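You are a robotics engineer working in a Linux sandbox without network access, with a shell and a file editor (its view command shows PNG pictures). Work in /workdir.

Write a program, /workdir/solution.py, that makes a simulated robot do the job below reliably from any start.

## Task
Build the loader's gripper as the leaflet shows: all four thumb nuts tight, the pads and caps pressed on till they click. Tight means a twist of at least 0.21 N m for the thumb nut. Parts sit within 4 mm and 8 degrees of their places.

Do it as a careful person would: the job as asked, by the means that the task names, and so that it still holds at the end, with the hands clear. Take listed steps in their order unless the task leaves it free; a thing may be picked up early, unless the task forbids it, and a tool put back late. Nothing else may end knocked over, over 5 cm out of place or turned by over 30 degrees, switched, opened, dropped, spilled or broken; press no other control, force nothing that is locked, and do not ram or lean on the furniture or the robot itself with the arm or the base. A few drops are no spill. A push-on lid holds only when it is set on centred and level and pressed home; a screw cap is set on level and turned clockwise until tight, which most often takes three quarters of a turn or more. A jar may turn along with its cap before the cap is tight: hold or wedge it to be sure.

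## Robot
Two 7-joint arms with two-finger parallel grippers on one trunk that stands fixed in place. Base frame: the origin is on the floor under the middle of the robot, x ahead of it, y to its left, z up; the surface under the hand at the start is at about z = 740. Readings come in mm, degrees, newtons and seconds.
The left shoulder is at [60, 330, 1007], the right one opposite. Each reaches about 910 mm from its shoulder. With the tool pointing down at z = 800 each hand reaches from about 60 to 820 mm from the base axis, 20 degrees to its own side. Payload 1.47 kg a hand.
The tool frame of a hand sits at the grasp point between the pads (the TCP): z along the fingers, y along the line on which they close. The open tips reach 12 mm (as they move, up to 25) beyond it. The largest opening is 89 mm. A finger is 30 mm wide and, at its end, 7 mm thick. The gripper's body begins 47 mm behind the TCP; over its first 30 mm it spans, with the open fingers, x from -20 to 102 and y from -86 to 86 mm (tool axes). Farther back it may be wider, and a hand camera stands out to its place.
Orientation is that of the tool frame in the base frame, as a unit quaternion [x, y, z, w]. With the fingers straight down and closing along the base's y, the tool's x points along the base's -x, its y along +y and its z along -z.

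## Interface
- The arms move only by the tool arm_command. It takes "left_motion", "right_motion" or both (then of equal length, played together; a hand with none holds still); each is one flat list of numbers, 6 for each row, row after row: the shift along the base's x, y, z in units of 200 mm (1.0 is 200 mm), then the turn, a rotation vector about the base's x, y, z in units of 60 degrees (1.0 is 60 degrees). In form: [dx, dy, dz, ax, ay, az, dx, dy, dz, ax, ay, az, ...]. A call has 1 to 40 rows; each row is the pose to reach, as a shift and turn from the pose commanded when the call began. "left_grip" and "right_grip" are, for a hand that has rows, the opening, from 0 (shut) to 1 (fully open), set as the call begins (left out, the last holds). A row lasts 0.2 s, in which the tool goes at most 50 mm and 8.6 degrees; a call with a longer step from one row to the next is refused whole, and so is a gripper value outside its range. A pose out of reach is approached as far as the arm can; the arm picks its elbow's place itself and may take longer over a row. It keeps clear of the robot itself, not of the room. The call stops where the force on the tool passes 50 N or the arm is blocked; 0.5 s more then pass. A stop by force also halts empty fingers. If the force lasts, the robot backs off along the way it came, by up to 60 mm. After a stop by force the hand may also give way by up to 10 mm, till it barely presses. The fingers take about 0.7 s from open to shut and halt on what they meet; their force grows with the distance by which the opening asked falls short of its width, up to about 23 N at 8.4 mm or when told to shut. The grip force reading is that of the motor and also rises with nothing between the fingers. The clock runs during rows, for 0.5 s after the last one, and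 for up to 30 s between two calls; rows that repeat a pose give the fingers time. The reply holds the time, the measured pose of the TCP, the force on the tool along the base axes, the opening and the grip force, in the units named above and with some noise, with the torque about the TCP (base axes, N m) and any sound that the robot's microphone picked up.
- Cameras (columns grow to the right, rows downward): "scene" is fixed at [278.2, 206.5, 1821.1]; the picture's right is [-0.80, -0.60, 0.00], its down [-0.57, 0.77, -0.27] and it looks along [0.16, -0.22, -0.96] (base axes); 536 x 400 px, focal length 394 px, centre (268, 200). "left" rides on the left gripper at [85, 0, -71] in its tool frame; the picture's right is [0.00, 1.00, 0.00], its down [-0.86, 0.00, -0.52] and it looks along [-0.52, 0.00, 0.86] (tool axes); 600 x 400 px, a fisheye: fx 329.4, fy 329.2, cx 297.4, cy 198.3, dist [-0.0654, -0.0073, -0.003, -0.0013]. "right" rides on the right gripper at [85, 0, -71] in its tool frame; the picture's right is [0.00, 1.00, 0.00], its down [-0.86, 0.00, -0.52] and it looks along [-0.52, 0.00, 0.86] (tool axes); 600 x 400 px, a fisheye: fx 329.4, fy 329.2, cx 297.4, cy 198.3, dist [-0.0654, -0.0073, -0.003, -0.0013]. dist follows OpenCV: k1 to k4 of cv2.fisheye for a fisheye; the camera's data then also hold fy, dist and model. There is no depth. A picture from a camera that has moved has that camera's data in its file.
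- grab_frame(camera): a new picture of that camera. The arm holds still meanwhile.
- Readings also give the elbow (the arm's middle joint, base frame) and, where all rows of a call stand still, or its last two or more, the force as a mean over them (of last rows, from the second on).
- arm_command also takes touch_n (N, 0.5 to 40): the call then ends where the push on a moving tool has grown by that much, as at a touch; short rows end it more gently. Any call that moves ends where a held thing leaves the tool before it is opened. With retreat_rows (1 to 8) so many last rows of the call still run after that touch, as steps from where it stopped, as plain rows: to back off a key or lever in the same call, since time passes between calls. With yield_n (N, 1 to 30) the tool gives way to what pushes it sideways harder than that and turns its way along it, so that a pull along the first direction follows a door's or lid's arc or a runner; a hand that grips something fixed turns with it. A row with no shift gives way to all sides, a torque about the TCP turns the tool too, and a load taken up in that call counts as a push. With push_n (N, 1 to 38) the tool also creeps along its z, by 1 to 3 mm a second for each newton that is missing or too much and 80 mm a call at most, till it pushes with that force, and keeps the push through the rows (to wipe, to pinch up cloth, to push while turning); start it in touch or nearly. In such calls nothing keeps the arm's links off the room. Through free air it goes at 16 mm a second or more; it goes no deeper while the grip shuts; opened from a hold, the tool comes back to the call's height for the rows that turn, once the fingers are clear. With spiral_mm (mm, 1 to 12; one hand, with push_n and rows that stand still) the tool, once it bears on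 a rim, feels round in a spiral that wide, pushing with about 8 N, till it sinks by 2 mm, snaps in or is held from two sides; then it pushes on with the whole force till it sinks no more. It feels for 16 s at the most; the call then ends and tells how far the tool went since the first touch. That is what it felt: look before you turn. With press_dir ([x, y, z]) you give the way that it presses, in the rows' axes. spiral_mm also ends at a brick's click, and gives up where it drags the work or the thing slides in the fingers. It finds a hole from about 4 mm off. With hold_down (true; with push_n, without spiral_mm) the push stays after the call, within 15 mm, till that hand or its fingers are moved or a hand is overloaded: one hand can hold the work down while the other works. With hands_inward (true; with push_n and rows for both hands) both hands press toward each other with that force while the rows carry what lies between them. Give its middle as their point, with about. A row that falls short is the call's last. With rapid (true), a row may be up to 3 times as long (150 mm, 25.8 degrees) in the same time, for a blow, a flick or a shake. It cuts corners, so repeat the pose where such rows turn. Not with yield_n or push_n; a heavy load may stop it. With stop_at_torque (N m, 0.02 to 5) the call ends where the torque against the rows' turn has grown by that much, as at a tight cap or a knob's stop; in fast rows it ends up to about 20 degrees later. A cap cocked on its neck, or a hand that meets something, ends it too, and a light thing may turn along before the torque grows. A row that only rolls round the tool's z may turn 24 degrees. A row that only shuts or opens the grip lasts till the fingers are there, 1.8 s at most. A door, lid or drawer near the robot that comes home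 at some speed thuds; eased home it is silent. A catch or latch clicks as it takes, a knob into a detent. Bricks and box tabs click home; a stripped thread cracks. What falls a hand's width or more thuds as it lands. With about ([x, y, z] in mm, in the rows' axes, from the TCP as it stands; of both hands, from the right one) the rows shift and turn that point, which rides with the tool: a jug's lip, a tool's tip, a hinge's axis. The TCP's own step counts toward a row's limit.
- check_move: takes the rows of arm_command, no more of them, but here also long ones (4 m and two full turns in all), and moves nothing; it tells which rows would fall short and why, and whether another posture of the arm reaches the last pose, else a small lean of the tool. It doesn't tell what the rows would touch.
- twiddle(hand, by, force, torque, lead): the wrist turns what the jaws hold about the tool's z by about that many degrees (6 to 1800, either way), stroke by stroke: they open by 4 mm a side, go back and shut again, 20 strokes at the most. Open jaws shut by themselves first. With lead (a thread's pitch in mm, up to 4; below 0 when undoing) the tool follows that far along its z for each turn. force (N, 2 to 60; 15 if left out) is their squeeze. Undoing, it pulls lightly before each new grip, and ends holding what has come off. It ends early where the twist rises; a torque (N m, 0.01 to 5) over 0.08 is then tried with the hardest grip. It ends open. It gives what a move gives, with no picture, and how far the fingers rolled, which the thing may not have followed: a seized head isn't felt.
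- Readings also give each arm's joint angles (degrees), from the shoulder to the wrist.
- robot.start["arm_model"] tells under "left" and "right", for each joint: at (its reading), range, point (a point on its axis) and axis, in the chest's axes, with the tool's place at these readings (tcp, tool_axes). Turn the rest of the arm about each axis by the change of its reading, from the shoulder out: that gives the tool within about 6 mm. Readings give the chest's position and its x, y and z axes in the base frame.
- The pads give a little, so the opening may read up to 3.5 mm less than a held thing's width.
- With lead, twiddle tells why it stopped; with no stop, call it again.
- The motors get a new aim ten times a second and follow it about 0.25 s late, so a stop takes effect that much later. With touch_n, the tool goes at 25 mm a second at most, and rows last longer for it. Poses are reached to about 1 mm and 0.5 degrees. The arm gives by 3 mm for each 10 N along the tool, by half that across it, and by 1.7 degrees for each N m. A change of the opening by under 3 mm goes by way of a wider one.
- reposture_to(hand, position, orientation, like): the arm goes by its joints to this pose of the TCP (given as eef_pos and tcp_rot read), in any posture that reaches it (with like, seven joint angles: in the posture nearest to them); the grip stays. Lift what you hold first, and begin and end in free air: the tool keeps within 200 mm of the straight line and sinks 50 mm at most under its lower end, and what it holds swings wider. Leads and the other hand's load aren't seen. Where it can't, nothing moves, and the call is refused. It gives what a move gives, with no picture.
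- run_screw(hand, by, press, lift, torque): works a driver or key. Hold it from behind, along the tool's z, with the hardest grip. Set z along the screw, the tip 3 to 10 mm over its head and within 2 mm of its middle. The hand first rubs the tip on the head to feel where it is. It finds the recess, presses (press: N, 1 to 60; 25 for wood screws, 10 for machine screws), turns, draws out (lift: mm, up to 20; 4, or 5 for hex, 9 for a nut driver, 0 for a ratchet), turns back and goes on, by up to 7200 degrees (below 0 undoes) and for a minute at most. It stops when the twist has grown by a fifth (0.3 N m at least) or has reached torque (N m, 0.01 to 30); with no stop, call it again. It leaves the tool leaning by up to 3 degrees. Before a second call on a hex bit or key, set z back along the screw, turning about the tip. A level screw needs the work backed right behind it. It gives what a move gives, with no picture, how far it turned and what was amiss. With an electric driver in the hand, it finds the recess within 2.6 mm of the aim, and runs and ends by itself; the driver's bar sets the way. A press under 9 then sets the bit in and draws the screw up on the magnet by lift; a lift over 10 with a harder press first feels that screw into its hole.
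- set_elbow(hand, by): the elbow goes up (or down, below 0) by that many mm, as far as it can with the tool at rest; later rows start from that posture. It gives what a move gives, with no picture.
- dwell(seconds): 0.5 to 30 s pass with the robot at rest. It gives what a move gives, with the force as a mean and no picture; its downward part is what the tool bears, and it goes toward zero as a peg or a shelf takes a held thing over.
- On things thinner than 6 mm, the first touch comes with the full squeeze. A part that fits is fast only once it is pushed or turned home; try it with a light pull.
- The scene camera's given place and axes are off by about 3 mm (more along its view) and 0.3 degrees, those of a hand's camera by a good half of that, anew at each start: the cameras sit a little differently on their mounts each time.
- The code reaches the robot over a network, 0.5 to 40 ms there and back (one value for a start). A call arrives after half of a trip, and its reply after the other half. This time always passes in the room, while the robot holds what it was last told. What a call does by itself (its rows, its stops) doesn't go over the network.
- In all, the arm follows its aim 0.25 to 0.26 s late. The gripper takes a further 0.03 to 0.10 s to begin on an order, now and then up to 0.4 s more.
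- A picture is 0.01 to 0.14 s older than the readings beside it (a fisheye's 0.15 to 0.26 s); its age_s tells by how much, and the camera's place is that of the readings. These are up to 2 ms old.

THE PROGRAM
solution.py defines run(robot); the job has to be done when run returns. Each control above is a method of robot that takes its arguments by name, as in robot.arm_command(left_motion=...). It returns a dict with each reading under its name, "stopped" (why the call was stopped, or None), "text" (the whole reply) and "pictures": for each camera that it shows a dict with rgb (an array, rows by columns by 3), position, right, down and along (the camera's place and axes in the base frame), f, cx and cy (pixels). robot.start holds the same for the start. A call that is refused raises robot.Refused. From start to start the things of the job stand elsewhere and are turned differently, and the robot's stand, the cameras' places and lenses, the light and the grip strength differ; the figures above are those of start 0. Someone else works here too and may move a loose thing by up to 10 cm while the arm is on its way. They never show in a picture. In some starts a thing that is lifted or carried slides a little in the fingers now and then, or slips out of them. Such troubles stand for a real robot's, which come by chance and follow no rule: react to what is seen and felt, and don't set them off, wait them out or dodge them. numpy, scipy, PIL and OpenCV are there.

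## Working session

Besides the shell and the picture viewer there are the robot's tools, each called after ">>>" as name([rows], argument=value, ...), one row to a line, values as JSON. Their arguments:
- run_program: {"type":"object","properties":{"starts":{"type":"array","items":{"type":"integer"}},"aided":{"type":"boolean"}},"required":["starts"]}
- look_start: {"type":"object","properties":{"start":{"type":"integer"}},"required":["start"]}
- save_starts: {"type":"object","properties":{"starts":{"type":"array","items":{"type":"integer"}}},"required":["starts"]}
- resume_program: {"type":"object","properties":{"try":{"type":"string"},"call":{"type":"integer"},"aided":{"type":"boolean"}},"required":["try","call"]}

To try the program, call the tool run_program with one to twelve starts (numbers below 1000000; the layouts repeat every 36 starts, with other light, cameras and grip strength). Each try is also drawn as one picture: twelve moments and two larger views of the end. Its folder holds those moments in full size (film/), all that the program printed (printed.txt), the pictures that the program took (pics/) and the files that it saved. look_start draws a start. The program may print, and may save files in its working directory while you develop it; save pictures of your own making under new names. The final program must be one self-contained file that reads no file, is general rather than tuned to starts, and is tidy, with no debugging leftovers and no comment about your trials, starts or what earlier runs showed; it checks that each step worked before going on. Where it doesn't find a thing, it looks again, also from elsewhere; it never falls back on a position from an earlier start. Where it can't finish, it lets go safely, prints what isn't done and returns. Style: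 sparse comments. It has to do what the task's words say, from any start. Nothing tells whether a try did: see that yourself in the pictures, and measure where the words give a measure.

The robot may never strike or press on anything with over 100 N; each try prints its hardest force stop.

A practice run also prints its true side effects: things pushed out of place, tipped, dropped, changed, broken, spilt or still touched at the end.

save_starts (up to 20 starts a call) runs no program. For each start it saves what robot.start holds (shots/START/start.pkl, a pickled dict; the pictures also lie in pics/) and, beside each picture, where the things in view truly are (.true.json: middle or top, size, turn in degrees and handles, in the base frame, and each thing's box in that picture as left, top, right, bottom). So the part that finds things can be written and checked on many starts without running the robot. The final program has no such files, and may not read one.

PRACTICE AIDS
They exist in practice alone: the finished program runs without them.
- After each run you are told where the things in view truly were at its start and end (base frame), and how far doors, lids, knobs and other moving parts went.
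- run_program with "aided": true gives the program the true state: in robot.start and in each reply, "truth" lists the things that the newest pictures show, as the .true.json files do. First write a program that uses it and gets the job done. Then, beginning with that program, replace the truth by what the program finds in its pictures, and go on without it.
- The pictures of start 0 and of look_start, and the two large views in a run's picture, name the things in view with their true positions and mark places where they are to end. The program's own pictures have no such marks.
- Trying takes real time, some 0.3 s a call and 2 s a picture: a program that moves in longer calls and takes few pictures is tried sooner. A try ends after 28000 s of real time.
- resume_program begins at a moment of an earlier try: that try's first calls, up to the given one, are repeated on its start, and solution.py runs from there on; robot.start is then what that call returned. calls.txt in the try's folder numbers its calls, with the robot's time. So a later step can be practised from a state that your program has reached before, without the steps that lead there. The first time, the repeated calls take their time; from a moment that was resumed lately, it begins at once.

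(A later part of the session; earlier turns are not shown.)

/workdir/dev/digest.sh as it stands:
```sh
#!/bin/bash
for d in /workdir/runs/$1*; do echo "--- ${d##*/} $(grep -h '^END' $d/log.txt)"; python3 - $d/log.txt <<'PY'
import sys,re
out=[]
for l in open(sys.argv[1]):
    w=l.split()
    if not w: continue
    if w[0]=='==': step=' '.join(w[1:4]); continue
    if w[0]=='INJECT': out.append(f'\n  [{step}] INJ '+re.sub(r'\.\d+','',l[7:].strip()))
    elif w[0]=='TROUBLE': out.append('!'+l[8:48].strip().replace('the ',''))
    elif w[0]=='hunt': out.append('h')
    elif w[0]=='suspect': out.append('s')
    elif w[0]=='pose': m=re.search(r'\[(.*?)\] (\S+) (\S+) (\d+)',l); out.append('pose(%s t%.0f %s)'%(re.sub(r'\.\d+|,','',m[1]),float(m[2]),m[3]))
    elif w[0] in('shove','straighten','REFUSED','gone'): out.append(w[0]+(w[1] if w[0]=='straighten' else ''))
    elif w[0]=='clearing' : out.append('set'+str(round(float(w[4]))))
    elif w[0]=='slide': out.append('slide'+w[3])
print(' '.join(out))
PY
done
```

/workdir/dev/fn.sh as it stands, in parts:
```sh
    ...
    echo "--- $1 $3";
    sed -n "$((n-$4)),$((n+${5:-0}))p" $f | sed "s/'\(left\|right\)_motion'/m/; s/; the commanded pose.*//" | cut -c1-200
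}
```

>>> run_program(starts=[9014,9050,9019,5003,5001,9018,9032,9006,9008,9028])

```text
start 9014: the program ran to its end; ended at 1984 s after 774 calls; force stops 0; side effects: none; picture: runs/029_start9014/film.png
truly, at the start (base frame, mm): air cylinder middle [661.0, 392.0, 761.0], turned -109.0 degrees; slide rail middle [445.0, -123.0, 745.0], turned 5.0 degrees; flanged bush middle [468.0, 34.0, 751.0], turned 32.0 degrees; finger lever middle [645.0, 226.0, 755.0], turned 175.0 degrees; toggle link middle [508.0, -342.0, 746.0], turned -110.0 degrees; spacer sleeve middle [780.0, -218.0, 749.0], turned -94.0 degrees; flanged bush middle [796.0, 211.0, 751.0], turned 148.0 degrees; finger lever middle [485.0, -150.0, 755.0], turned -90.0 degrees; toggle link middle [616.0, -432.0, 746.0], turned -177.0 degrees; spacer sleeve middle [599.0, -491.0, 749.0], turned -23.0 degrees; cover plate middle [801.0, -31.0, 745.0], turned -177.0 degrees; jaw pad middle [469.0, -448.0, 751.0], turned 38.0 degrees; port cap middle [568.0, -93.0, 753.0], turned -123.0 degrees; jaw pad middle [765.0, -288.0, 751.0], turned 85.0 degrees; port cap middle [555.0, 389.0, 753.0], turned -18.0 degrees; thumb nut middle [684.0, -333.0, 758.0], turned 84.0 degrees
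truly, at the end (base frame, mm): air cylinder middle [675.0, 89.0, 793.0], turned -90.0 degrees; slide rail middle [675.0, -99.0, 777.0], turned 90.0 degrees; finger lever middle [644.0, -85.0, 797.0], turned -85.0 degrees; toggle link middle [650.0, 25.0, 800.0], turned 54.0 degrees; spacer sleeve middle [639.0, -25.0, 803.0], turned -93.0 degrees; flanged bush middle [639.0, -25.0, 783.0], turned 88.0 degrees; finger lever middle [706.0, -85.0, 797.0], turned -95.0 degrees; toggle link middle [701.0, 25.0, 800.0], turned 125.0 degrees; cover plate middle [676.0, -11.0, 817.0], turned -90.0 degrees; jaw pad middle [699.0, -175.0, 805.0], turned 93.0 degrees; port cap middle [675.0, 132.0, 817.0], turned 118.0 degrees; jaw pad middle [652.0, -175.0, 805.0], turned -135.0 degrees; port cap middle [675.0, 88.0, 817.0], turned -32.0 degrees; thumb nut middle [715.0, 110.0, 802.0], turned -137.0 degrees; thumb nut middle [711.0, -25.0, 840.0], turned 62.0 degrees; thumb nut middle [639.0, -25.0, 840.0], turned -164.0 degrees
The gripper is built.

start 9050: the program ran to its end; ended at 1915 s after 755 calls; force stops 0; side effects: none; picture: runs/029_start9050/film.png
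truly, at the start (base frame, mm): air cylinder middle [661.0, 392.0, 761.0], turned -109.0 degrees; slide rail middle [445.0, -123.0, 745.0], turned 5.0 degrees; flanged bush middle [468.0, 34.0, 751.0], turned 32.0 degrees; finger lever middle [645.0, 226.0, 755.0], turned 175.0 degrees; toggle link middle [508.0, -342.0, 746.0], turned -110.0 degrees; spacer sleeve middle [780.0, -218.0, 749.0], turned -94.0 degrees; flanged bush middle [796.0, 211.0, 751.0], turned 148.0 degrees; finger lever middle [485.0, -150.0, 755.0], turned -90.0 degrees; toggle link middle [616.0, -432.0, 746.0], turned -177.0 degrees; spacer sleeve middle [599.0, -491.0, 749.0], turned -23.0 degrees; cover plate middle [801.0, -31.0, 745.0], turned -177.0 degrees; jaw pad middle [469.0, -448.0, 751.0], turned 38.0 degrees; port cap middle [568.0, -93.0, 753.0], turned -123.0 degrees; jaw pad middle [765.0, -288.0, 751.0], turned 85.0 degrees; port cap middle [555.0, 389.0, 753.0], turned -18.0 degrees; thumb nut middle [684.0, -333.0, 758.0], turned 84.0 degrees
truly, at the end (base frame, mm): air cylinder middle [676.0, 89.0, 793.0], turned -90.0 degrees; slide rail middle [676.0, -99.0, 777.0], turned 90.0 degrees; finger lever middle [644.0, -84.0, 797.0], turned -86.0 degrees; toggle link middle [650.0, 25.0, 800.0], turned 54.0 degrees; finger lever middle [707.0, -84.0, 797.0], turned -95.0 degrees; toggle link middle [702.0, 25.0, 800.0], turned 126.0 degrees; cover plate middle [676.0, -11.0, 817.0], turned -90.0 degrees; jaw pad middle [699.0, -174.0, 805.0], turned -57.0 degrees; port cap middle [675.0, 132.0, 817.0], turned -62.0 degrees; jaw pad middle [651.0, -174.0, 805.0], turned 165.0 degrees; port cap middle [676.0, 88.0, 817.0], turned 23.0 degrees; thumb nut middle [635.0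, 110.0, 802.0], turned 98.0 degrees; thumb nut middle [639.0, -25.0, 840.0], turned -146.0 degrees; thumb nut middle [715.0, 110.0, 802.0], turned -35.0 degrees; thumb nut middle [711.0, -25.0, 840.0], turned -163.0 degrees
The gripper is built.

start 9019: the program ran to its end; ended at 1676 s after 621 calls; force stops 0; side effects: none; picture: runs/029_start9019/film.png
truly, at the start (base frame, mm): air cylinder middle [592.0, 360.0, 761.0], turned -6.0 degrees; slide rail middle [578.0, 521.0, 745.0], turned 16.0 degrees; flanged bush middle [599.0, 260.0, 751.0], turned 174.0 degrees; finger lever middle [429.0, 159.0, 755.0], turned -96.0 degrees; toggle link middle [549.0, -289.0, 746.0], turned -107.0 degrees; spacer sleeve middle [631.0, -431.0, 749.0], turned -142.0 degrees; flanged bush middle [492.0, 306.0, 751.0], turned 55.0 degrees; finger lever middle [506.0, 29.0, 755.0], turned 89.0 degrees; toggle link middle [730.0, 140.0, 746.0], turned 91.0 degrees; spacer sleeve middle [766.0, -222.0, 749.0], turned -7.0 degrees; cover plate middle [886.0, -288.0, 745.0], turned -20.0 degrees; jaw pad middle [707.0, 43.0, 751.0], turned 140.0 degrees; port cap middle [482.0, 206.0, 753.0], turned 66.0 degrees; jaw pad middle [418.0, -232.0, 751.0], turned -73.0 degrees; port cap middle [715.0, 295.0, 753.0], turned 162.0 degrees; thumb nut middle [475.0, -446.0, 758.0], turned 15.0 degrees
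truly, at the end (base frame, mm): air cylinder middle [626.0, 139.0, 793.0], turned -90.0 degrees; slide rail middle [625.0, -50.0, 777.0], turned 90.0 degrees; flanged bush middle [589.0, 25.0, 783.0], turned 111.0 degrees; finger lever middle [656.0, -36.0, 797.0], turned -95.0 degrees; toggle link middle [651.0, 74.0, 800.0], turned -55.0 degrees; spacer sleeve middle [661.0, 25.0, 803.0], turned 167.0 degrees; flanged bush middle [661.0, 24.0, 783.0], turned 39.0 degrees; finger lever middle [594.0, -35.0, 797.0], turned -85.0 degrees; toggle link middle [600.0, 74.0, 800.0], turned 55.0 degrees; spacer sleeve middle [590.0, 25.0, 803.0], turned -172.0 degrees; cover plate middle [626.0, 38.0, 817.0], turned -90.0 degrees; jaw pad middle [602.0, -126.0, 805.0], turned -81.0 degrees; port cap middle [625.0, 182.0, 817.0], turned 110.0 degrees; jaw pad middle [648.0, -126.0, 805.0], turned -78.0 degrees; port cap middle [626.0, 138.0, 817.0], turned 148.0 degrees; thumb nut middle [585.0, 160.0, 802.0], turned 50.0 degrees
The gripper is built.

start 5003: the program ran to its end; ended at 2033 s after 815 calls; force stops 0; side effects: none; picture: runs/029_start5003/film.png
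truly, at the start (base frame, mm): air cylinder middle [494.0, 353.0, 761.0], turned -169.0 degrees; slide rail middle [712.0, 101.0, 745.0], turned -160.0 degrees; flanged bush middle [417.0, 185.0, 751.0], turned -97.0 degrees; finger lever middle [392.0, 25.0, 755.0], turned -118.0 degrees; toggle link middle [704.0, -132.0, 746.0], turned -148.0 degrees; spacer sleeve middle [359.0, -517.0, 749.0], turned -10.0 degrees; flanged bush middle [494.0, 221.0, 751.0], turned 102.0 degrees; finger lever middle [479.0, -402.0, 755.0], turned 1.0 degrees; toggle link middle [411.0, -478.0, 746.0], turned -124.0 degrees; spacer sleeve middle [819.0, -314.0, 749.0], turned 63.0 degrees; cover plate middle [695.0, -341.0, 745.0], turned -82.0 degrees; jaw pad middle [468.0, -148.0, 751.0], turned -63.0 degrees; port cap middle [504.0, 149.0, 753.0], turned 53.0 degrees; jaw pad middle [526.0, -325.0, 751.0], turned -137.0 degrees; port cap middle [398.0, 255.0, 753.0], turned 46.0 degrees; thumb nut middle [505.0, -272.0, 758.0], turned -141.0 degrees
truly, at the end (base frame, mm): air cylinder middle [575.0, 39.0, 793.0], turned -90.0 degrees; slide rail middle [575.0, -149.0, 777.0], turned -90.0 degrees; flanged bush middle [539.0, -75.0, 783.0], turned 178.0 degrees; finger lever middle [544.0, -135.0, 797.0], turned -85.0 degrees; toggle link middle [548.0, -26.0, 800.0], turned -126.0 degrees; spacer sleeve middle [539.0, -75.0, 803.0], turned 92.0 degrees; flanged bush middle [611.0, -75.0, 783.0], turned -168.0 degrees; finger lever middle [606.0, -134.0, 797.0], turned -95.0 degrees; toggle link middle [602.0, -25.0, 800.0], turned -52.0 degrees; spacer sleeve middle [612.0, -75.0, 803.0], turned 78.0 degrees; cover plate middle [576.0, -62.0, 817.0], turned -90.0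 degrees; jaw pad middle [552.0, -225.0, 805.0], turned 33.0 degrees; port cap middle [575.0, 82.0, 817.0], turned 53.0 degrees; jaw pad middle [598.0, -224.0, 805.0], turned -128.0 degrees; port cap middle [575.0, 38.0, 817.0], turned 32.0 degrees; thumb nut middle [615.0, 60.0, 802.0], turned -135.0 degrees
The gripper is built.

start 5001: the program ran to its end; ended at 1376 s after 479 calls; force stops 0; side effects: none; picture: runs/029_start5001/film.png
truly, at the start (base frame, mm): air cylinder middle [756.0, 366.0, 761.0], turned -37.0 degrees; slide rail middle [462.0, 427.0, 745.0], turned -61.0 degrees; flanged bush middle [546.0, 385.0, 751.0], turned -93.0 degrees; finger lever middle [419.0, 168.0, 755.0], turned -91.0 degrees; toggle link middle [457.0, -80.0, 746.0], turned -37.0 degrees; spacer sleeve middle [740.0, -115.0, 749.0], turned -8.0 degrees; flanged bush middle [495.0, 69.0, 751.0], turned 107.0 degrees; finger lever middle [420.0, -302.0, 755.0], turned -79.0 degrees; toggle link middle [758.0, 23.0, 746.0], turned -90.0 degrees; spacer sleeve middle [603.0, -300.0, 749.0], turned 136.0 degrees; cover plate middle [740.0, -339.0, 745.0], turned 61.0 degrees; jaw pad middle [489.0, -309.0, 751.0], turned 98.0 degrees; port cap middle [593.0, 262.0, 753.0], turned 1.0 degrees; jaw pad middle [624.0, -217.0, 751.0], turned -164.0 degrees; port cap middle [502.0, 265.0, 753.0], turned 85.0 degrees; thumb nut middle [462.0, -142.0, 758.0], turned -1.0 degrees
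truly, at the end (base frame, mm): air cylinder middle [625.0, 139.0, 793.0], turned -90.0 degrees; slide rail middle [626.0, -49.0, 777.0], turned -90.0 degrees; flanged bush middle [661.0, 25.0, 783.0], turned -123.0 degrees; finger lever middle [656.0, -34.0, 797.0], turned -95.0 degrees; toggle link middle [652.0, 75.0, 800.0], turned -54.0 degrees; spacer sleeve middle [590.0, 25.0, 803.0], turned 7.0 degrees; flanged bush middle [589.0, 25.0, 783.0], turned 107.0 degrees; finger lever middle [595.0, -34.0, 797.0], turned -85.0 degrees; toggle link middle [600.0, 74.0, 800.0], turned 54.0 degrees; cover plate middle [626.0, 39.0, 817.0], turned -90.0 degrees; jaw pad middle [489.0, -309.0, 751.0], turned 98.0 degrees; port cap middle [593.0, 262.0, 753.0], turned 1.0 degrees; jaw pad middle [624.0, -217.0, 751.0], turned -164.0 degrees; port cap middle [502.0, 265.0, 753.0], turned 85.0 degrees; thumb nut middle [665.0, 160.0, 802.0], turned 8.0 degrees; thumb nut middle [661.0, 25.0, 840.0], turned -124.0 degrees
Stopped: no thumb nut is to be found.
Not fitted: thumb nut, port cap, port cap, jaw pad, jaw pad

start 9018: the program ran to its end; ended at 1825 s after 752 calls; force stops 15, the hardest at 50 N; side effects: none; picture: runs/029_start9018/film.png
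truly, at the start (base frame, mm): air cylinder middle [631.0, 409.0, 761.0], turned -117.0 degrees; slide rail middle [562.0, -21.0, 745.0], turned -32.0 degrees; flanged bush middle [765.0, 221.0, 751.0], turned -160.0 degrees; finger lever middle [540.0, 151.0, 755.0], turned 73.0 degrees; toggle link middle [706.0, -330.0, 746.0], turned -99.0 degrees; spacer sleeve middle [503.0, -408.0, 749.0], turned 53.0 degrees; flanged bush middle [828.0, 32.0, 751.0], turned 7.0 degrees; finger lever middle [488.0, -210.0, 755.0], turned -77.0 degrees; toggle link middle [787.0, -169.0, 746.0], turned -47.0 degrees; spacer sleeve middle [573.0, -220.0, 749.0], turned 97.0 degrees; cover plate middle [808.0, -362.0, 745.0], turned 56.0 degrees; jaw pad middle [623.0, -420.0, 751.0], turned -133.0 degrees; port cap middle [446.0, 299.0, 753.0], turned -49.0 degrees; jaw pad middle [611.0, -352.0, 751.0], turned 30.0 degrees; port cap middle [463.0, -6.0, 753.0], turned 34.0 degrees; thumb nut middle [583.0, -271.0, 758.0], turned -14.0 degrees
truly, at the end (base frame, mm): air cylinder middle [675.0, 88.0, 793.0], turned -90.0 degrees; slide rail middle [675.0, -99.0, 777.0], turned -90.0 degrees; finger lever middle [644.0, -83.0, 797.0], turned -85.0 degrees; toggle link middle [701.0, 24.0, 800.0], turned 126.0 degrees; finger lever middle [706.0, -84.0, 797.0], turned -95.0 degrees; toggle link middle [650.0, 25.0, 800.0], turned 53.0 degrees; cover plate middle [675.0, -11.0, 817.0], turned -90.0 degrees; jaw pad middle [623.0, -420.0, 751.0], turned -133.0 degrees; port cap middle [446.0, 299.0, 753.0], turned -49.0 degrees; jaw pad middle [611.0, -352.0, 751.0], turned 30.0 degrees; port cap middle [463.0, -6.0, 753.0], turned 34.0 degrees; thumb nut middle [635.0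, 110.0, 802.0], turned -17.0 degrees; thumb nut middle [715.0, 110.0, 802.0], turned -36.0 degrees; thumb nut middle [711.0, -25.0, 843.0], turned 98.0 degrees; thumb nut middle [804.0, -12.0, 758.0], turned -175.0 degrees; gripper leaflet middle [970.0, -48.0, 873.0], turned -95.0 degrees
Stopped: the thumb nut can't be fitted: the right arm was stopped on its way.
The right hand stays where it is: the thumb nut slipped out.
Not fitted: thumb nut, thumb nut, port cap, port cap, jaw pad, jaw pad

start 9032: the program ran to its end; ended at 1755 s after 662 calls; force stops 0; side effects: none; picture: runs/029_start9032/film.png
truly, at the start (base frame, mm): air cylinder middle [717.0, 239.0, 761.0], turned 69.0 degrees; slide rail middle [765.0, 18.0, 745.0], turned -21.0 degrees; flanged bush middle [542.0, 245.0, 751.0], turned 62.0 degrees; finger lever middle [499.0, 91.0, 755.0], turned -84.0 degrees; toggle link middle [520.0, -133.0, 746.0], turned -40.0 degrees; spacer sleeve middle [697.0, -392.0, 749.0], turned -62.0 degrees; flanged bush middle [423.0, 193.0, 751.0], turned -179.0 degrees; finger lever middle [459.0, -164.0, 755.0], turned 92.0 degrees; toggle link middle [552.0, -361.0, 746.0], turned 56.0 degrees; spacer sleeve middle [772.0, -361.0, 749.0], turned 146.0 degrees; cover plate middle [744.0, -265.0, 745.0], turned 145.0 degrees; jaw pad middle [884.0, -420.0, 751.0], turned 76.0 degrees; port cap middle [802.0, 95.0, 753.0], turned -145.0 degrees; jaw pad middle [499.0, -468.0, 751.0], turned -158.0 degrees; port cap middle [467.0, 269.0, 753.0], turned -47.0 degrees; thumb nut middle [604.0, -509.0, 758.0], turned -164.0 degrees
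truly, at the end (base frame, mm): air cylinder middle [625.0, 39.0, 793.0], turned -90.0 degrees; slide rail middle [626.0, -149.0, 777.0], turned 90.0 degrees; finger lever middle [595.0, -134.0, 797.0], turned -85.0 degrees; toggle link middle [599.0, -25.0, 800.0], turned 55.0 degrees; flanged bush middle [589.0, -75.0, 783.0], turned 166.0 degrees; finger lever middle [656.0, -134.0, 797.0], turned -96.0 degrees; toggle link middle [652.0, -25.0, 800.0], turned -54.0 degrees; spacer sleeve middle [589.0, -75.0, 803.0], turned 137.0 degrees; cover plate middle [626.0, -61.0, 817.0], turned -90.0 degrees; jaw pad middle [604.0, -224.0, 805.0], turned 171.0 degrees; port cap middle [625.0, 82.0, 817.0], turned -160.0 degrees; jaw pad middle [647.0, -224.0, 805.0], turned -43.0 degrees; port cap middle [625.0, 38.0, 817.0], turned -62.0 degrees; thumb nut middle [585.0, 60.0, 802.0], turned 78.0 degrees; thumb nut middle [665.0, 60.0, 802.0], turned -101.0 degrees; thumb nut middle [589.0, -75.0, 840.0], turned 2.0 degrees
The gripper is built.

start 9006: the program ran to its end; ended at 1067 s after 388 calls; force stops 0; side effects: lg link0 on the floor; picture: runs/029_start9006/film.png
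truly, at the start (base frame, mm): air cylinder middle [731.0, 305.0, 761.0], turned 123.0 degrees; slide rail middle [478.0, 41.0, 745.0], turned -169.0 degrees; flanged bush middle [531.0, 447.0, 751.0], turned -93.0 degrees; finger lever middle [463.0, 174.0, 755.0], turned -146.0 degrees; toggle link middle [495.0, -78.0, 746.0], turned -14.0 degrees; spacer sleeve middle [661.0, -307.0, 749.0], turned -134.0 degrees; flanged bush middle [503.0, 298.0, 751.0], turned 124.0 degrees; finger lever middle [426.0, -89.0, 755.0], turned 93.0 degrees; toggle link middle [514.0, -465.0, 746.0], turned -158.0 degrees; spacer sleeve middle [672.0, -258.0, 749.0], turned 48.0 degrees; cover plate middle [817.0, -404.0, 745.0], turned -67.0 degrees; jaw pad middle [775.0, -33.0, 751.0], turned -73.0 degrees; port cap middle [767.0, 147.0, 753.0], turned 137.0 degrees; jaw pad middle [767.0, -248.0, 751.0], turned -154.0 degrees; port cap middle [634.0, 448.0, 753.0], turned 170.0 degrees; thumb nut middle [836.0, -210.0, 758.0], turned 58.0 degrees
truly, at the end (base frame, mm): air cylinder middle [625.0, 139.0, 793.0], turned -90.0 degrees; slide rail middle [624.0, -49.0, 777.0], turned 90.0 degrees; flanged bush middle [660.0, 25.0, 783.0], turned -123.0 degrees; finger lever middle [655.0, -35.0, 797.0], turned -95.0 degrees; toggle link middle [251.0, 495.0, 6.0], turned 163.0 degrees; spacer sleeve middle [661.0, -307.0, 749.0], turned -134.0 degrees; flanged bush middle [589.0, 25.0, 783.0], turned 94.0 degrees; finger lever middle [594.0, -35.0, 797.0], turned -86.0 degrees; toggle link middle [650.0, 75.0, 800.0], turned 124.0 degrees; spacer sleeve middle [672.0, -258.0, 749.0], turned 48.0 degrees; cover plate middle [817.0, -404.0, 745.0], turned -67.0 degrees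; jaw pad middle [775.0, -33.0, 751.0], turned -73.0 degrees; port cap middle [767.0, 147.0, 753.0], turned 137.0 degrees; jaw pad middle [767.0, -248.0, 751.0], turned -154.0 degrees; port cap middle [634.0, 448.0, 753.0], turned 170.0 degrees; thumb nut middle [836.0, -210.0, 758.0], turned 58.0 degrees
Stopped: no toggle link is to be found.
Not fitted: toggle link, spacer sleeve, spacer sleeve, cover plate, thumb nut, thumb nut, port cap, port cap, jaw pad, jaw pad

start 9008: the program ran to its end; ended at 2063 s after 829 calls; force stops 0; side effects: none; picture: runs/029_start9008/film.png
truly, at the start (base frame, mm): air cylinder middle [456.0, 390.0, 761.0], turned -68.0 degrees; slide rail middle [278.0, 81.0, 745.0], turned -98.0 degrees; flanged bush middle [358.0, 12.0, 751.0], turned -70.0 degrees; finger lever middle [258.0, 226.0, 755.0], turned -82.0 degrees; toggle link middle [604.0, 254.0, 746.0], turned -63.0 degrees; spacer sleeve middle [598.0, 27.0, 749.0], turned 173.0 degrees; flanged bush middle [359.0, 85.0, 751.0], turned 106.0 degrees; finger lever middle [280.0, -63.0, 755.0], turned -96.0 degrees; toggle link middle [355.0, -145.0, 746.0], turned 55.0 degrees; spacer sleeve middle [228.0, -93.0, 749.0], turned -168.0 degrees; cover plate middle [427.0, -254.0, 745.0], turned 90.0 degrees; jaw pad middle [591.0, -335.0, 751.0], turned -98.0 degrees; port cap middle [374.0, 157.0, 753.0], turned 19.0 degrees; jaw pad middle [475.0, -323.0, 751.0], turned 153.0 degrees; port cap middle [333.0, 148.0, 753.0], turned 171.0 degrees; thumb nut middle [274.0, -228.0, 758.0], turned 85.0 degrees
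truly, at the end (base frame, mm): air cylinder middle [475.0, 188.0, 793.0], turned -90.0 degrees; slide rail middle [476.0, 0.0, 777.0], turned 90.0 degrees; finger lever middle [445.0, 15.0, 797.0], turned -85.0 degrees; toggle link middle [449.0, 124.0, 800.0], turned -125.0 degrees; spacer sleeve middle [439.0, 74.0, 803.0], turned -109.0 degrees; finger lever middle [506.0, 15.0, 797.0], turned -95.0 degrees; toggle link middle [502.0, 124.0, 800.0], turned -55.0 degrees; spacer sleeve middle [512.0, 75.0, 803.0], turned -33.0 degrees; cover plate middle [475.0, 89.0, 817.0], turned -90.0 degrees; jaw pad middle [498.0, -75.0, 805.0], turned -146.0 degrees; port cap middle [475.0, 231.0, 817.0], turned -125.0 degrees; jaw pad middle [453.0, -75.0, 805.0], turned -144.0 degrees; port cap middle [475.0, 187.0, 817.0], turned -174.0 degrees; thumb nut middle [511.0, 75.0, 840.0], turned 153.0 degrees; thumb nut middle [435.0, 210.0, 802.0], turned -41.0 degrees; thumb nut middle [515.0, 210.0, 802.0], turned 55.0 degrees
The gripper is built.

start 9028: the program ran to its end; ended at 1791 s after 671 calls; force stops 0; side effects: none; picture: runs/029_start9028/film.png
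truly, at the start (base frame, mm): air cylinder middle [784.0, 338.0, 761.0], turned -42.0 degrees; slide rail middle [568.0, 117.0, 745.0], turned -156.0 degrees; flanged bush middle [529.0, 412.0, 751.0], turned 81.0 degrees; finger lever middle [470.0, 231.0, 755.0], turned 81.0 degrees; toggle link middle [666.0, 217.0, 746.0], turned 59.0 degrees; spacer sleeve middle [549.0, 13.0, 749.0], turned 38.0 degrees; flanged bush middle [562.0, 245.0, 751.0], turned -97.0 degrees; finger lever middle [502.0, -85.0, 755.0], turned -91.0 degrees; toggle link middle [632.0, -369.0, 746.0], turned -54.0 degrees; spacer sleeve middle [467.0, -283.0, 749.0], turned 100.0 degrees; cover plate middle [768.0, -269.0, 745.0], turned 21.0 degrees; jaw pad middle [783.0, -375.0, 751.0], turned 96.0 degrees; port cap middle [541.0, 204.0, 753.0], turned -171.0 degrees; jaw pad middle [552.0, -409.0, 751.0], turned 59.0 degrees; port cap middle [680.0, 276.0, 753.0], turned -43.0 degrees; thumb nut middle [592.0, -169.0, 758.0], turned -54.0 degrees
truly, at the end (base frame, mm): air cylinder middle [675.0, 88.0, 793.0], turned -90.0 degrees; slide rail middle [675.0, -99.0, 777.0], turned -90.0 degrees; finger lever middle [643.0, -83.0, 797.0], turned -85.0 degrees; toggle link middle [700.0, 25.0, 800.0], turned 125.0 degrees; flanged bush middle [639.0, -25.0, 783.0], turned -131.0 degrees; finger lever middle [706.0, -84.0, 797.0], turned -95.0 degrees; toggle link middle [649.0, 25.0, 800.0], turned 53.0 degrees; cover plate middle [674.0, -11.0, 817.0], turned -90.0 degrees; jaw pad middle [651.0, -173.0, 805.0], turned -124.0 degrees; port cap middle [675.0, 131.0, 817.0], turned -140.0 degrees; jaw pad middle [699.0, -174.0, 805.0], turned 84.0 degrees; port cap middle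 [675.0, 87.0, 817.0], turned -58.0 degrees; thumb nut middle [639.0, -25.0, 840.0], turned -82.0 degrees; thumb nut middle [635.0, 110.0, 802.0], turned 68.0 degrees; thumb nut middle [715.0, 110.0, 802.0], turned 73.0 degrees; thumb nut middle [711.0, -25.0, 840.0], turned -31.0 degrees
The gripper is built.
```

```bash
cd /workdir; dev/digest.sh 029 | cut -c1-900; cut -d' ' -f1 /tmp/f2.txt | sort | uniq -c; grep "^FAIL\|^CRASH\|HIGH\|SHORT\|ELBOW" /tmp/f2.txt | cut -c1-400
```

```text
--- 029_start5001 END real 1666.77 cpu 137.12
slide2.57] set0 set0 
  [356 thumb nut] INJ thumb nut [616, -13, 836] !thumb nut slipped out h s pose(629 -12 789 t59 0.28) h h h h h h h h h h h !no thumb nut is to be found h s pose(623 -15 783 t72 0.24) h h h h h h h h h h h
--- 029_start5003 END real 2502.6 cpu 143.97

  [67 thumb nut] INJ thumb nut [535, -187, 794] !thumb nut slipped out h s pose(435 -167 753 t88 0.69) !fingers missed gone !thumb nut isn't where it was h s pose(335 -278 752 t74 0.82) set0 h !flanged bush slipped out h 
  [207 flanged bush] INJ flanged bush [477, 112, 810] !flanged bush slipped out h !toggle link slipped out h !spacer sleeve slipped out h !spacer sleeve slipped out h slide0.04] !spacer sleeve isn't seen in its seat h s pose(614 -88 803 t88 0.75) set28 !spacer sleeve slipped out h h s pose(641 -308 749 t89 0.77) set0 set159 h slide-4.63] set0 !thumb nut slipped out h set90 !thumb nut slipped out h s pose(564 330 751 t74 0.79) set0 h slide-0.08] slide-5.97] straighten4.86
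--- 029_start9006 END real 1301.33 cpu 118.22
set0 set0 !flanged bush slipped out h slide-6.77] 
  [277 toggle link] INJ toggle link [578, 27, 846] !toggle link slipped out h h h h h h h h h h h h !no toggle link is to be found h h h h h h h h h h h h
--- 029_start9008 END real 2588.13 cpu 149.74

  [19 slide rail] INJ slide rail [400, 19, 794] !slide rail slipped out h gone s pose(377 23 753 t87 0.81) set133 !slide rail slipped out h set0 !thumb nut slipped out h set0 slide-2.87] slide-0.15] set0 slide-0.6] !toggle link slipped out h !spacer sleeve slipped out h gone !spacer sleeve isn't where it was h s pose(604 51 749 t90 0.8) slide-0.26] set30 h slide0.08] set0 set0 
  [608 port cap] INJ port cap [374, 155, 791] !port cap slipped out h s pose(357 190 747 t90 0.74) set90 h s pose(345 433 747 t92 0.8) set17 h !jaw pad slipped out h slide0.05] straighten2.33
--- 029_start9014 END real 2323.85 cpu 134.01
set0 
  [67 thumb nut] INJ thumb nut [599, 115, 807] !thumb nut slipped out h s pose(457 105 758 t180 0.79) set0 set0 set0 slide-0.28] 
  [255 finger lever] INJ finger lever [669, -32, 846] !finger lever slipped out h s pose(671 -73 794 t5 0.87) set5 h gone !toggle link isn't where it was set0 shove h shove h set0 h set0 set120 h s pose(708 321 751 t74 0.75) set0 h straighten2.11
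--- 029_start9018 END real 2195.81 cpu 189.35
set0 set0 set0 set0 
  [184 flanged bush] INJ flanged bush [698, 240, 789] !flanged bush slipped out h s pose(724 237 751 t89 0.73) set34 !left arm was stopped on its way set34 h slide1.83] set0 
  [343 toggle link] INJ toggle link [543, -85, 785] !toggle link slipped out h set0 !thumb nut didn't come tight h s s s pose(710 -25 842 t0 0.84) set0 !right arm was stopped on its way set0 !right arm was stopped on its way set0 !thumb nut slipped out h s pose(710 -25 842 t0 0.81) set0 !right arm was stopped on its way set0 !right arm was stopped on its way set0 !thumb nut slipped out h s pose(710 -25 842 t0 0.74) set0 !right arm was stopped on its way set0 !right arm was stopped on its way set0 !thumb nut slipped out h s pose(710 -25 842 t0 0.8) set0 !right arm was stopped on its way set0 !right arm was stopped on its way set0 !right arm was stopped on its way set0 !right arm was stopped on its way set0 !thumb nut slipped out h s s gone pose(710 -25 842 t0 0.71) s set0 !thumb nut slipped out h s s gone pose(710 -25 842 t0 0.72) s set0 !right arm was stopped on its way set0 !right arm w
--- 029_start9019 END real 2068.83 cpu 106.6
gone 
  [68 thumb nut] INJ thumb nut [656, 111, 822] !thumb nut slipped out h s pose(657 111 789 t2 0.68) set0 set0 slide-0.21] slide0.73] !finger lever isn't where it was h 
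  [242 finger lever] INJ finger lever [506, -17, 846] !finger lever slipped out h slide-0.08] shove h set0 set0 slide-0.06] slide-0.1]
--- 029_start9028 END real 2121.74 cpu 117.43

  [42 air cylinder] INJ air cylinder [700, 146, 828] !air cylinder slipped out h s pose(793 125 771 t20 0.65) set0 h REFUSED slide-4.08] set0 set0 set0 slide1.57] slide-0.01] 
  [358 spacer sleeve] INJ spacer sleeve [552, -242, 762] !spacer sleeve slipped out h !spacer sleeve slipped out h !cover plate slipped out h set0 straighten2.83
--- 029_start9032 END real 2201.61 cpu 124.29
set0 set0 
  [221 finger lever] INJ finger lever [592, -56, 846] !finger lever slipped out h s pose(625 -111 783 t175 0.95) set106 h straighten9.84 
  [376 spacer sleeve] INJ spacer sleeve [735, -234, 763] !spacer sleeve slipped out h s pose(716 -217 750 t90 0.75) set30 h set0 slide-0.06] set0 slide-0.08]
--- 029_start9050 END real 2290.61 cpu 113.84
slide-0.09] slide-0.11] set0 slide-1.91] set0 
  [150 flanged bush] INJ flanged bush [686, 1, 846] !flanged bush slipped out h s pose(688 -0 783 t1 0.7) !flanged bush needs another grip set0 slide2.3] slide2.41] set0 
  [338 toggle link] INJ toggle link [552, -305, 788] !toggle link slipped out h slide-0.19] set0 slide-0.15] shove h shove h !cover plate needs another grip set0 h slide-0.34] set0 !port cap slipped out h s slide-0.07] straighten2.5
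      1 FAIL
     85 easy
    215 ok
FAIL fallen 451 L26 n7 finger lever [604.  13.] fix[ 11. -20.] tilt0 219s ['jaw pad:r0deg [515.  -7.]->[465. 104.]', 'port cap:r0deg [457.  -5.]->[435.  24.]', 'toggle link:l22deg [778.  68.]->[465. 224.]', 'toggle link:r0deg [ 526. -118.]->[435. -96.]', 'port cap:l0deg [435.  24.]->[435.  24.]', "the finger lever can't be fitted: it gives no good grip"]
ok fallen 641 L27 n1 air cylinder [650. 307.] fix[-382.  125.] tilt90 6s ['air cylinder cost 13', 'SHORT l [642. 296. 907.] slack 267 [   1.   11.    0.  126.  -56.   10. -183.]', 'air cylinder:l38deg [672. 298.]->[545. 340.]']
ok fallen 644 L18 n12 cover plate [ 770. -294.] fix[268.  95.] tilt0 4s ['cover plate cost 14', 'ELBOW -7', 'cover plate:r60deg [ 770. -294.]->[ 485. -145.]']
```

```bash
cd /workdir; f=runs/029_start9018/log.txt; n=$(grep -n "^== .*thumb nut" $f | tail -1 | cut -d: -f1); sed -n "$n,\$p" $f | grep -v "look\|lever\|calib" | sed "s/'\(left\|right\)_motion'/m/; s/; the commanded pose.*//; s/{'head pan.*//" | cut -c1-260 | head -90
```

```text
== 492 thumb nut real 1411.4 cpu 73.73
choose thumb nut [772.12, -253.5, 740.0] right True 1.61 44 tilt 0.0
  #493 t=1160.3 r arm_ {'right_grip': 0.49, m: ([0.0, 0.0, 0.0, 0.0, 0.0, 0.0], 1)} -> [635.9, -58.3, 905.2] F [0.3, -0.1, -0.9] M [0.02, -0.04, -0.02] w 44.0 j3/7 [-0.6, 161.7]  {'stops so far': 1}
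  #494 t=1162.0 r repo {} -> [771.9, -254.7, 846.6] F [0.5, 0.4, 0.4] M [0.0, 0.01, 0.04] w 44.0 j3/7 [2.7, 111.8]  {'stops so far': 1}
pre thumb nut [772.77, -253.43, 740.0] [0.65, 0.08, 0.0] 0.0
over thumb nut [25, -44]
  #496 t=1163.7 r arm_ {m: ([0.7, 0.1, -16.0, -0.1, 0.5, 0.0], 1)} -> [771.7, -253.6, 830.1] F [0.0, -0.6, -0.3] M [0.01, 0.02, 0.01] w 44.0 j3/7 [2.5, 111.9]  {'stops so far': 1}
  #497 t=1166.0 r arm_ {'touch_n': 4, m: ([0.0, 0.0, -42.0, 0.0, -0.0, -0.0], 9)} -> [772.8, -253.3, 787.8] F [0.3, -0.1, 0.4] M [0.02, 0.02, -0.01] w 44.0 j3/7 [2.3, 111.9]  {'stops so far': 1}
  #498 t=1167.1 r arm_ {'right_grip': 0.0, m: ([0.0, 0.0, 0.0, 0.0, 0.0, 0.0], 1)} -> [772.8, -253.4, 787.9] F [-0.3, 0.5, 0.8] M [0.0, 0.0, -0.05] w 28.2 j3/7 [2.3, 111.9]  {'stops so far': 1}
hold [-0.19, 0.07, 47.57] [0.0, 0.0, 48.07] [-0.1, -0.08, -0.05] 0.82
  #500 t=1168.8 r arm_ {m: ([0.0, 0.0, 21.5, 0.0, 0.0, 0.0], 2)} -> [772.7, -253.4, 810.2] F [-0.3, -0.1, 0.8] M [-0.04, 0.02, 0.01] w 28.2 j3/7 [2.2, 111.9]  {'stops so far': 1}
  #501 t=1170.7 r repo {} -> [772.7, -253.9, 809.7] F [-0.5, 0.0, 0.0] M [-0.01, -0.01, 0.01] w 28.2 j3/7 [4.2, 55.7]  {'stops so far': 1}
  #502 t=1173.3 r arm_ {m: ([-63.3, 227.9, 84.9, 0.9, -2.4, 18.2], 10)} -> [710.0, -27.2, 894.3] F [0.7, 0.8, 0.1] M [-0.03, -0.03, -0.04] w 28.2 j3/7 [6.7, 56.9]  {'stops so far': 1}
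  #503 t=1175.9 r arm_ {'touch_n': 8, m: ([0.8, 0.4, -22.2, -0.6, 1.4, 0.0], 14)} -> [710.4, -25.5, 877.9] F [7.3, 3.9, -1.0] M [-0.09, 0.08, -0.02] w 28.2 j3/7 [6.6, 57.2] stopped in row 10 (right hand): TOUCH
SEAT thumb nut 8.35
  #504 t=1238.0 r twid {'by': 1000, 'lead': 1.25, 'torque': 0.3} -> [712.3, -24.9, 876.4] F [0.2, -0.2, 0.2] M [0.02, 0.02, -0.04] w 41.0 j3/7 [-0.6, 35.9]  {'stops so far': 1, 'fingers rolled': 887.0, 'strokes': 7}
  #505 t=1301.8 r twid {'by': 1000, 'lead': 1.25, 'torque': 0.3} -> [711.0, -25.1, 875.9] F [-0.4, -0.3, 0.1] M [0.0, 0.03, 0.0] w 41.7 j3/7 [32.0, -128.1]  {'stops so far': 1, 'fingers rolled': 335.0, 'strokes': 9}
  #506 t=1349.0 r twid {'by': 1000, 'lead': 1.25, 'torque': 0.3} -> [711.3, -24.8, 877.2] F [6.2, 2.7, -0.4] M [-0.31, 0.01, 0.01] w 27.7 j3/7 [38.2, -134.8] the arm has no room for the strokes {'stops so far': 1, 'fingers rolled': 225.0, 'strokes': 8}
  #507 t=1351.2 r arm_ {'right_grip': 0.41, m: ([0.0, 0.0, 0.0, 0.0, 0.0, 0.0], 1)} -> [711.2, -24.8, 877.1] F [-0.5, -0.8, 0.4] M [0.01, -0.03, 0.0] w 36.4 j3/7 [38.1, -134.7]  {'stops so far': 1}
  #508 t=1352.4 r arm_ {m: ([0.2, 0.8, 40.0, 1.3, -2.7, -0.0], 3)} -> [711.2, -23.5, 917.7] F [-0.1, 0.3, -0.1] M [-0.01, 0.01, -0.02] w 36.4 j3/7 [36.4, -132.7]  {'stops so far': 1}
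TROUBLE the thumb nut didn't come tight
hunt thumb nut []
  #509 t=1353.5 r arm_ {'right_grip': 1.0, m: ([0.0, 0.0, 0.0, 0.0, 0.0, 0.0], 1)} -> [711.7, -23.1, 917.6] F [-0.4, 0.7, 0.0] M [-0.04, 0.04, 0.04] w 88.7 j3/7 [36.6, -132.3]  {'stops so far': 1}
  #510 t=1355.4 r repo {} -> [636.2, 18.5, 905.3] F [-0.1, 0.3, -0.3] M [0.01, -0.01, 0.0] w 88.7 j3/7 [-1.0, -109.1]  {'stops so far': 1}
  #512 t=1358.5 r repo {} -> [713.9, 18.9, 904.3] F [-1.2, 0.4, -0.6] M [0.0, 0.0, -0.01] w 88.7 j3/7 [-1.6, -19.1]  {'stops so far': 1}
  #514 t=1361.5 r repo {} -> [713.8, -58.4, 905.0] F [0.1, -0.3, -0.6] M [-0.02, 0.04, 0.04] w 88.7 j3/7 [-0.4, 73.0]  {'stops so far': 1}
  #516 t=1364.6 r repo {} -> [635.6, -59.6, 905.0] F [1.0, 0.4, -0.2] M [0.01, 0.02, 0.03] w 88.7 j3/7 [-1.5, 161.6]  {'stops so far': 1}
suspect [811.12, 37.64, 740.0]
  #518 t=1371.8 r repo {} -> [299.3, -330.1, 1060.1] F [0.7, 0.4, 0.0] M [-0.01, 0.0, -0.03] w 88.7 j3/7 [0.1, 0.2]  {'stops so far': 1}
  #519 t=1375.7 l repo {} -> [811.4, 37.7, 847.7] F [0.5, -0.6, -0.5] M [0.0, 0.0, -0.01] w 88.7 j3/7 [-3.2, 118.9]  {'stops so far': 1}
  #521 t=1379.3 l repo {} -> [811.0, 38.5, 833.6] F [0.0, 0.4, -0.5] M [0.03, -0.02, 0.02] w 88.7 j3/7 [4.5, 1.7]  {'stops so far': 1}
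  #523 t=1383.0 l repo {} -> [811.1, 38.2, 838.8] F [-0.3, 0.7, -0.3] M [0.01, 0.0, -0.02] w 88.7 j3/7 [4.5, -118.6]  {'stops so far': 1}
suspect [810.33, -100.38, 740.0]
  #525 t=1388.0 l repo {} -> [299.8, 330.5, 1059.6] F [0.1, 0.0, -0.3] M [0.0, 0.02, -0.01] w 88.7 j3/7 [0.1, -0.4]  {'stops so far': 1}
  #526 t=1391.2 r repo {} -> [810.8, -100.2, 834.5] F [-0.6, 0.4, -0.1] M [-0.04, -0.02, -0.03] w 88.7 j3/7 [-3.9, 119.2]  {'stops so far': 1}
  #528 t=1394.8 r repo {} -> [809.7, -100.2, 833.6] F [-0.1, -1.0, -0.6] M [-0.03, -0.02, 0.01] w 88.7 j3/7 [0.9, 0.6]  {'stops so far': 1}
  #530 t=1398.5 r repo {} -> [810.2, -101.1, 833.3] F [-0.4, 0.1, 0.5] M [0.01, 0.0, -0.01] w 88.7 j3/7 [1.9, -119.6]  {'stops so far': 1}
suspect [700.69, -38.3, 822.0]
  #532 t=1401.5 r repo {} -> [700.8, -37.8, 917.4] F [-0.9, 0.1, 0.3] M [0.02, -0.01, 0.0] w 88.7 j3/7 [3.8, -119.1]  {'stops so far': 1}
  #534 t=1405.2 r repo {} -> [700.6, -38.6, 915.5] F [0.0, -0.4, -0.1] M [-0.01, 0.02, -0.03] w 88.7 j3/7 [-3.6, -0.8]  {'stops so far': 1}
  #536 t=1408.8 r repo {} -> [700.8, -38.1, 916.3] F [-0.1, 0.6, 0.4] M [-0.02, 0.03, 0.01] w 88.7 j3/7 [-6.0, 118.5]  {'stops so far': 1}
likely thumb nut 0.74
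pose thumb nut [710.66, -25.35, 842.5] 0.09 0.84 651 [(0, 252), (0, 251), (0, 249), (166, -234), (165, -235), (169, -274)]
choose thumb nut [710.89, -25.01, 824.8] right False 3.95 44 tilt 8.0
  #538 t=1418.4 r arm_ {'right_grip': 0.49, m: ([0.0, 0.0, 0.0, 0.0, 0.0, 0.0], 1)} -> [700.7, -38.2, 915.8] F [-0.3, 0.1, 0.1] M [0.02, 0.02, -0.01] w 44.0 j3/7 [-6.0, 118.5]  {'stops so far': 1}
  #539 t=1421.2 r repo {} -> [710.4, -24.6, 934.4] F [-0.2, 0.1, 0.7] M [-0.01, -0.01, 0.05] w 44.0 j3/7 [1.1, 11.2]  {'stops so far': 1}
pre thumb nut [711.14, -25.48, 824.8] [0.25, -0.47, 0.0] -90.05
over thumb nut [23, -45]
  #541 t=1422.9 r arm_ {m: ([0.3, -0.4, -16.0, -0.0, 0.0, -0.0], 1)} -> [712.3, -26.8, 918.4] F [0.5, -0.1, -0.1] M [0.01, 0.02, 0.03] w 44.0 j3/7 [1.1, 11.1]  {'stops so far': 1}
  #542 t=1425.2 r arm_ {'touch_n': 4, m: ([0.0, 0.0, -42.0, 0.0, 0.0, -0.0], 9)} -> [711.2, -24.8, 876.8] F [0.1, -1.0, -0.2] M [-0.01, -0.01, 0.0] w 44.0 j3/7 [1.1, 11.5]  {'stops so far': 1}
  #543 t=1426.3 r arm_ {'right_grip': 0.0, m: ([0.0, 0.0, 0.0, 0.0, 0.0, 0.0], 1)} -> [711.2, -24.9, 876.4] F [0.4, 0.6, 0.0] M [0.03, 0.0, 0.01] w 27.6 j3/7 [1.1, 11.5]  {'stops so far': 1}
hold [-7.38, 0.15, 50.98] [-6.85, 0.0, 51.06] [-0.03, -0.04, 0.07] 0.7
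clearing [514.82, -104.84, 740.0] 0.0 tool 8.04
  #545 t=1428.4 r arm_ {m: ([0.0, 0.0, 21.2, 0.0, 0.0, 0.0], 2)} -> [711.3, -24.9, 876.5] F [13.7, 8.4, -23.1] M [0.16, -0.38, -0.02] w 27.6 j3/7 [1.1, 11.4]  {'stops so far': 1}
  #546 t=1429.3 r arm_ {m: ([-196.3, -79.8, -63.0, 0.0, -0.0, -15.0], 10)} -> [707.0, -26.2, 878.2] F [5.1, 2.4, -3.2] M [0.03, -0.08, -0.02] w 27.6 j3/7 [1.0, 12.3] stopped in row 3 (right hand): the force on the tool passed its limit at 50 N (the readings ar
TROUBLE the right arm was stopped on its way
clearing [514.82, -104.84, 740.0] 0.0 tool 8.04
  #547 t=1430.4 r arm_ {m: ([0.0, 0.0, 19.4, 0.0, 0.0, 0.0], 1)} -> [707.2, -26.2, 878.3] F [15.8, 6.5, -22.3] M [0.22, -0.34, 0.01] w 27.6 j3/7 [1.1, 12.2]  {'stops so far': '2, the hardest at 50 N'}
  #548 t=1431.4 r arm_ {m: ([-192.2, -78.5, -64.8, 0.2, -1.8, -14.3], 10)} -> [700.6, -27.5, 881.7] F [-1.8, -1.5, -0.8] M [0.04, 0.15, -0.03] w 27.0 j3/7 [0.8, 13.4] stopped in row 3 (right hand): the force on the tool passed its limit at 50 N (the readings a
TROUBLE the right arm was stopped on its way
clearing [514.82, -104.84, 740.0] 0.0 tool 8.04
  #549 t=1432.4 r arm_ {m: ([0.0, 0.0, 16.0, 0.0, 0.0, 0.0], 1)} -> [700.7, -27.5, 881.9] F [6.9, 3.5, -17.7] M [0.14, -0.09, 0.02] w 27.0 j3/7 [0.9, 13.4]  {'stops so far': '3, the hardest at 50 N'}
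  #550 t=1433.5 r arm_ {m: ([-185.7, -77.2, -68.4, 0.5, -1.3, -13.4], 9)} -> [678.8, -40.4, 919.3] F [0.6, 1.1, -1.5] M [-0.01, -0.02, -0.01] w 0.0 j3/7 [-0.3, 17.6] stopped in row 4 (right hand): the held thing left the tool
TROUBLE the thumb nut slipped out
  #551 t=1434.5 r arm_ {m: ([0.0, 0.0, 50.0, 0.0, 0.0, 0.0], 2)} -> [678.9, -40.1, 970.0] F [-0.3, 0.0, -1.1] M [0.02, -0.01, -0.01] w 0.0 j3/7 [-0.2, 17.2]  {'stops so far': '3, the hardest at 50 N'}
hunt thumb nut []
  #552 t=1436.0 r arm_ {'right_grip': 1.0, m: ([0.0, 0.0, 0.0, 0.0, 0.0, 0.0], 1)} -> [678.9, -40.0, 969.0] F [0.2, -0.4, -0.6] M [0.01, 0.02, 0.0] w 88.9 j3/7 [-0.2, 17.2]  {'stops so far': '3, the hardest at 50 N'}
  #553 t=1439.7 r repo {} -> [635.7, -59.0, 904.9] F [0.0, -0.4, -0.9] M [0.01, -0.03, 0.01] w 88.9 j3/7 [-1.4, 161.6]  {'stops so far': '3, the hardest at 50 N'}
  #555 t=1442.8 r repo {} -> [714.0, -59.2, 905.3] F [-0.6, -0.3, -0.1] M [0.03, 0.0, 0.02] w 88.9 j3/7 [0.4, 72.8]  {'stops so far': '3, the hardest at 50 N'}
  #557 t=1445.8 r repo {} -> [714.3, 18.9, 905.3] F [-0.8, 0.8, -0.1] M [-0.02, 0.02, 0.0] w 88.9 j3/7 [2.5, -17.8]  {'stops so far': '3, the hardest at 50 N'}
  #559 t=1448.9 r repo {} -> [636.2, 19.2, 904.8] F [1.1, -0.8, 0.1] M [0.01, 0.0, 0.01] w 88.9 j3/7 [-0.8, -109.1]  {'stops so far': '3, the hardest at 50 N'}
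suspect [699.71, -21.39, 822.0]
  #561 t=1452.9 r repo {} -> [699.8, -21.2, 916.0] F [0.3, 0.5, 0.6] M [-0.03, -0.01, -0.01] w 88.9 j3/7 [-2.7, -120.7]  {'stops so far': '3, the hardest at 50 N'}
  #563 t=1456.6 r repo {} -> [699.6, -21.4, 915.2] F [0.1, 0.6, -0.7] M [0.04, -0.01, 0.04] w 88.9 j3/7 [-3.0, -0.5]  {'stops so far': '3, the hardest at 50 N'}
  #565 t=1460.2 r repo {} -> [699.6, -21.3, 915.7] F [0.3, -0.1, -0.3] M [-0.01, -0.02, -0.03] w 88.9 j3/7 [-0.9, 119.7]  {'stops so far': '3, the hardest at 50 N'}
likely thumb nut 0.73
pose thumb nut [710.77, -25.38, 842.52] 0.18 0.81 655 [(0, 233), (0, 232), (0, 227), (0, 226), (4, 109), (12, 50), (166, -222), (159, -232)]
choose thumb nut [710.89, -25.01, 824.82] right False 3.95 44 tilt 8.0
  #567 t=1471.9 r arm_ {'right_grip': 0.49, m: ([0.0, 0.0, 0.0, 0.0, 0.0, 0.0], 1)} -> [699.6, -21.5, 916.1] F [0.6, 0.3, 0.0] M [0.0, -0.03, 0.0] w 44.0 j3/7 [-1.0, 120.1]  {'stops so far': '3, the hardest at 50 N'}
  #568 t=1474.8 r repo {} -> [710.5, -25.4, 934.1] F [-0.1, 0.3, 0.7] M [-0.01, -0.01, -0.03] w 44.0 j3/7 [0.6, 11.1]  {'stops so far': '3, the hardest at 50 N'}
pre thumb nut [711.12, -25.18, 824.82] [0.23, -0.17, 0.0] -90.05
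over thumb nut [26, -35]
  #570 t=1477.0 r arm_ {m: ([0.3, -0.1, -16.0, -0.0, 0.0, -0.0], 1)} -> [710.7, -25.0, 917.3] F [0.3, 0.3, -0.6] M [-0.03, 0.02, -0.02] w 44.0 j3/7 [0.6, 11.3]  {'stops so far': '3, the hardest at 50 N'}
  #571 t=1479.4 r arm_ {'touch_n': 4, m: ([0.0, 0.0, -42.0, -0.0, 0.0, -0.0], 9)} -> [711.1, -24.7, 876.3] F [-0.4, -0.5, -0.6] M [0.01, 0.03, -0.01] w 44.0 j3/7 [0.6, 11.5]  {'stops so far': '3, the hardest at 50 N'}
  #572 t=1481.2 r arm_ {'right_grip': 0.0, m: ([0.0, 0.0, 0.0, 0.0, 0.0, 0.0], 1)} -> [711.2, -25.1, 875.3] F [0.0, -1.7, 0.3] M [-0.02, 0.0, -0.02] w 27.8 j3/7 [0.6, 11.5]  {'stops so far': '3, the hardest at 50 N'}
hold [-7.03, 0.09, 49.68] [-6.85, 0.0, 51.06] [0.08, 0.1, -0.05] 0.68
clearing [514.82, -104.84, 740.0] 0.0 tool 7.9
  #574 t=1483.0 r arm_ {m: ([0.0, 0.0, 19.9, 0.0, 0.0, 0.0], 1)} -> [711.2, -25.2, 875.4] F [16.3, 5.5, -20.3] M [0.16, -0.37, 0.02] w 27.8 j3/7 [0.7, 11.4]  {'stops so far': '3, the hardest at 50 N'}
  #575 t=1484.0 r arm_ {m: ([-196.3, -79.5, -63.2, -0.1, 0.1, 15.0], 10)} -> [707.1, -26.2, 877.9] F [6.0, 0.6, -4.1] M [0.03, 0.04, -0.01] w 27.2 j3/7 [0.7, 11.1] stopped in row 3 (right hand): the force on the tool passed its limit at 50 N (the readings are 
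TROUBLE the right arm was stopped on its way
```

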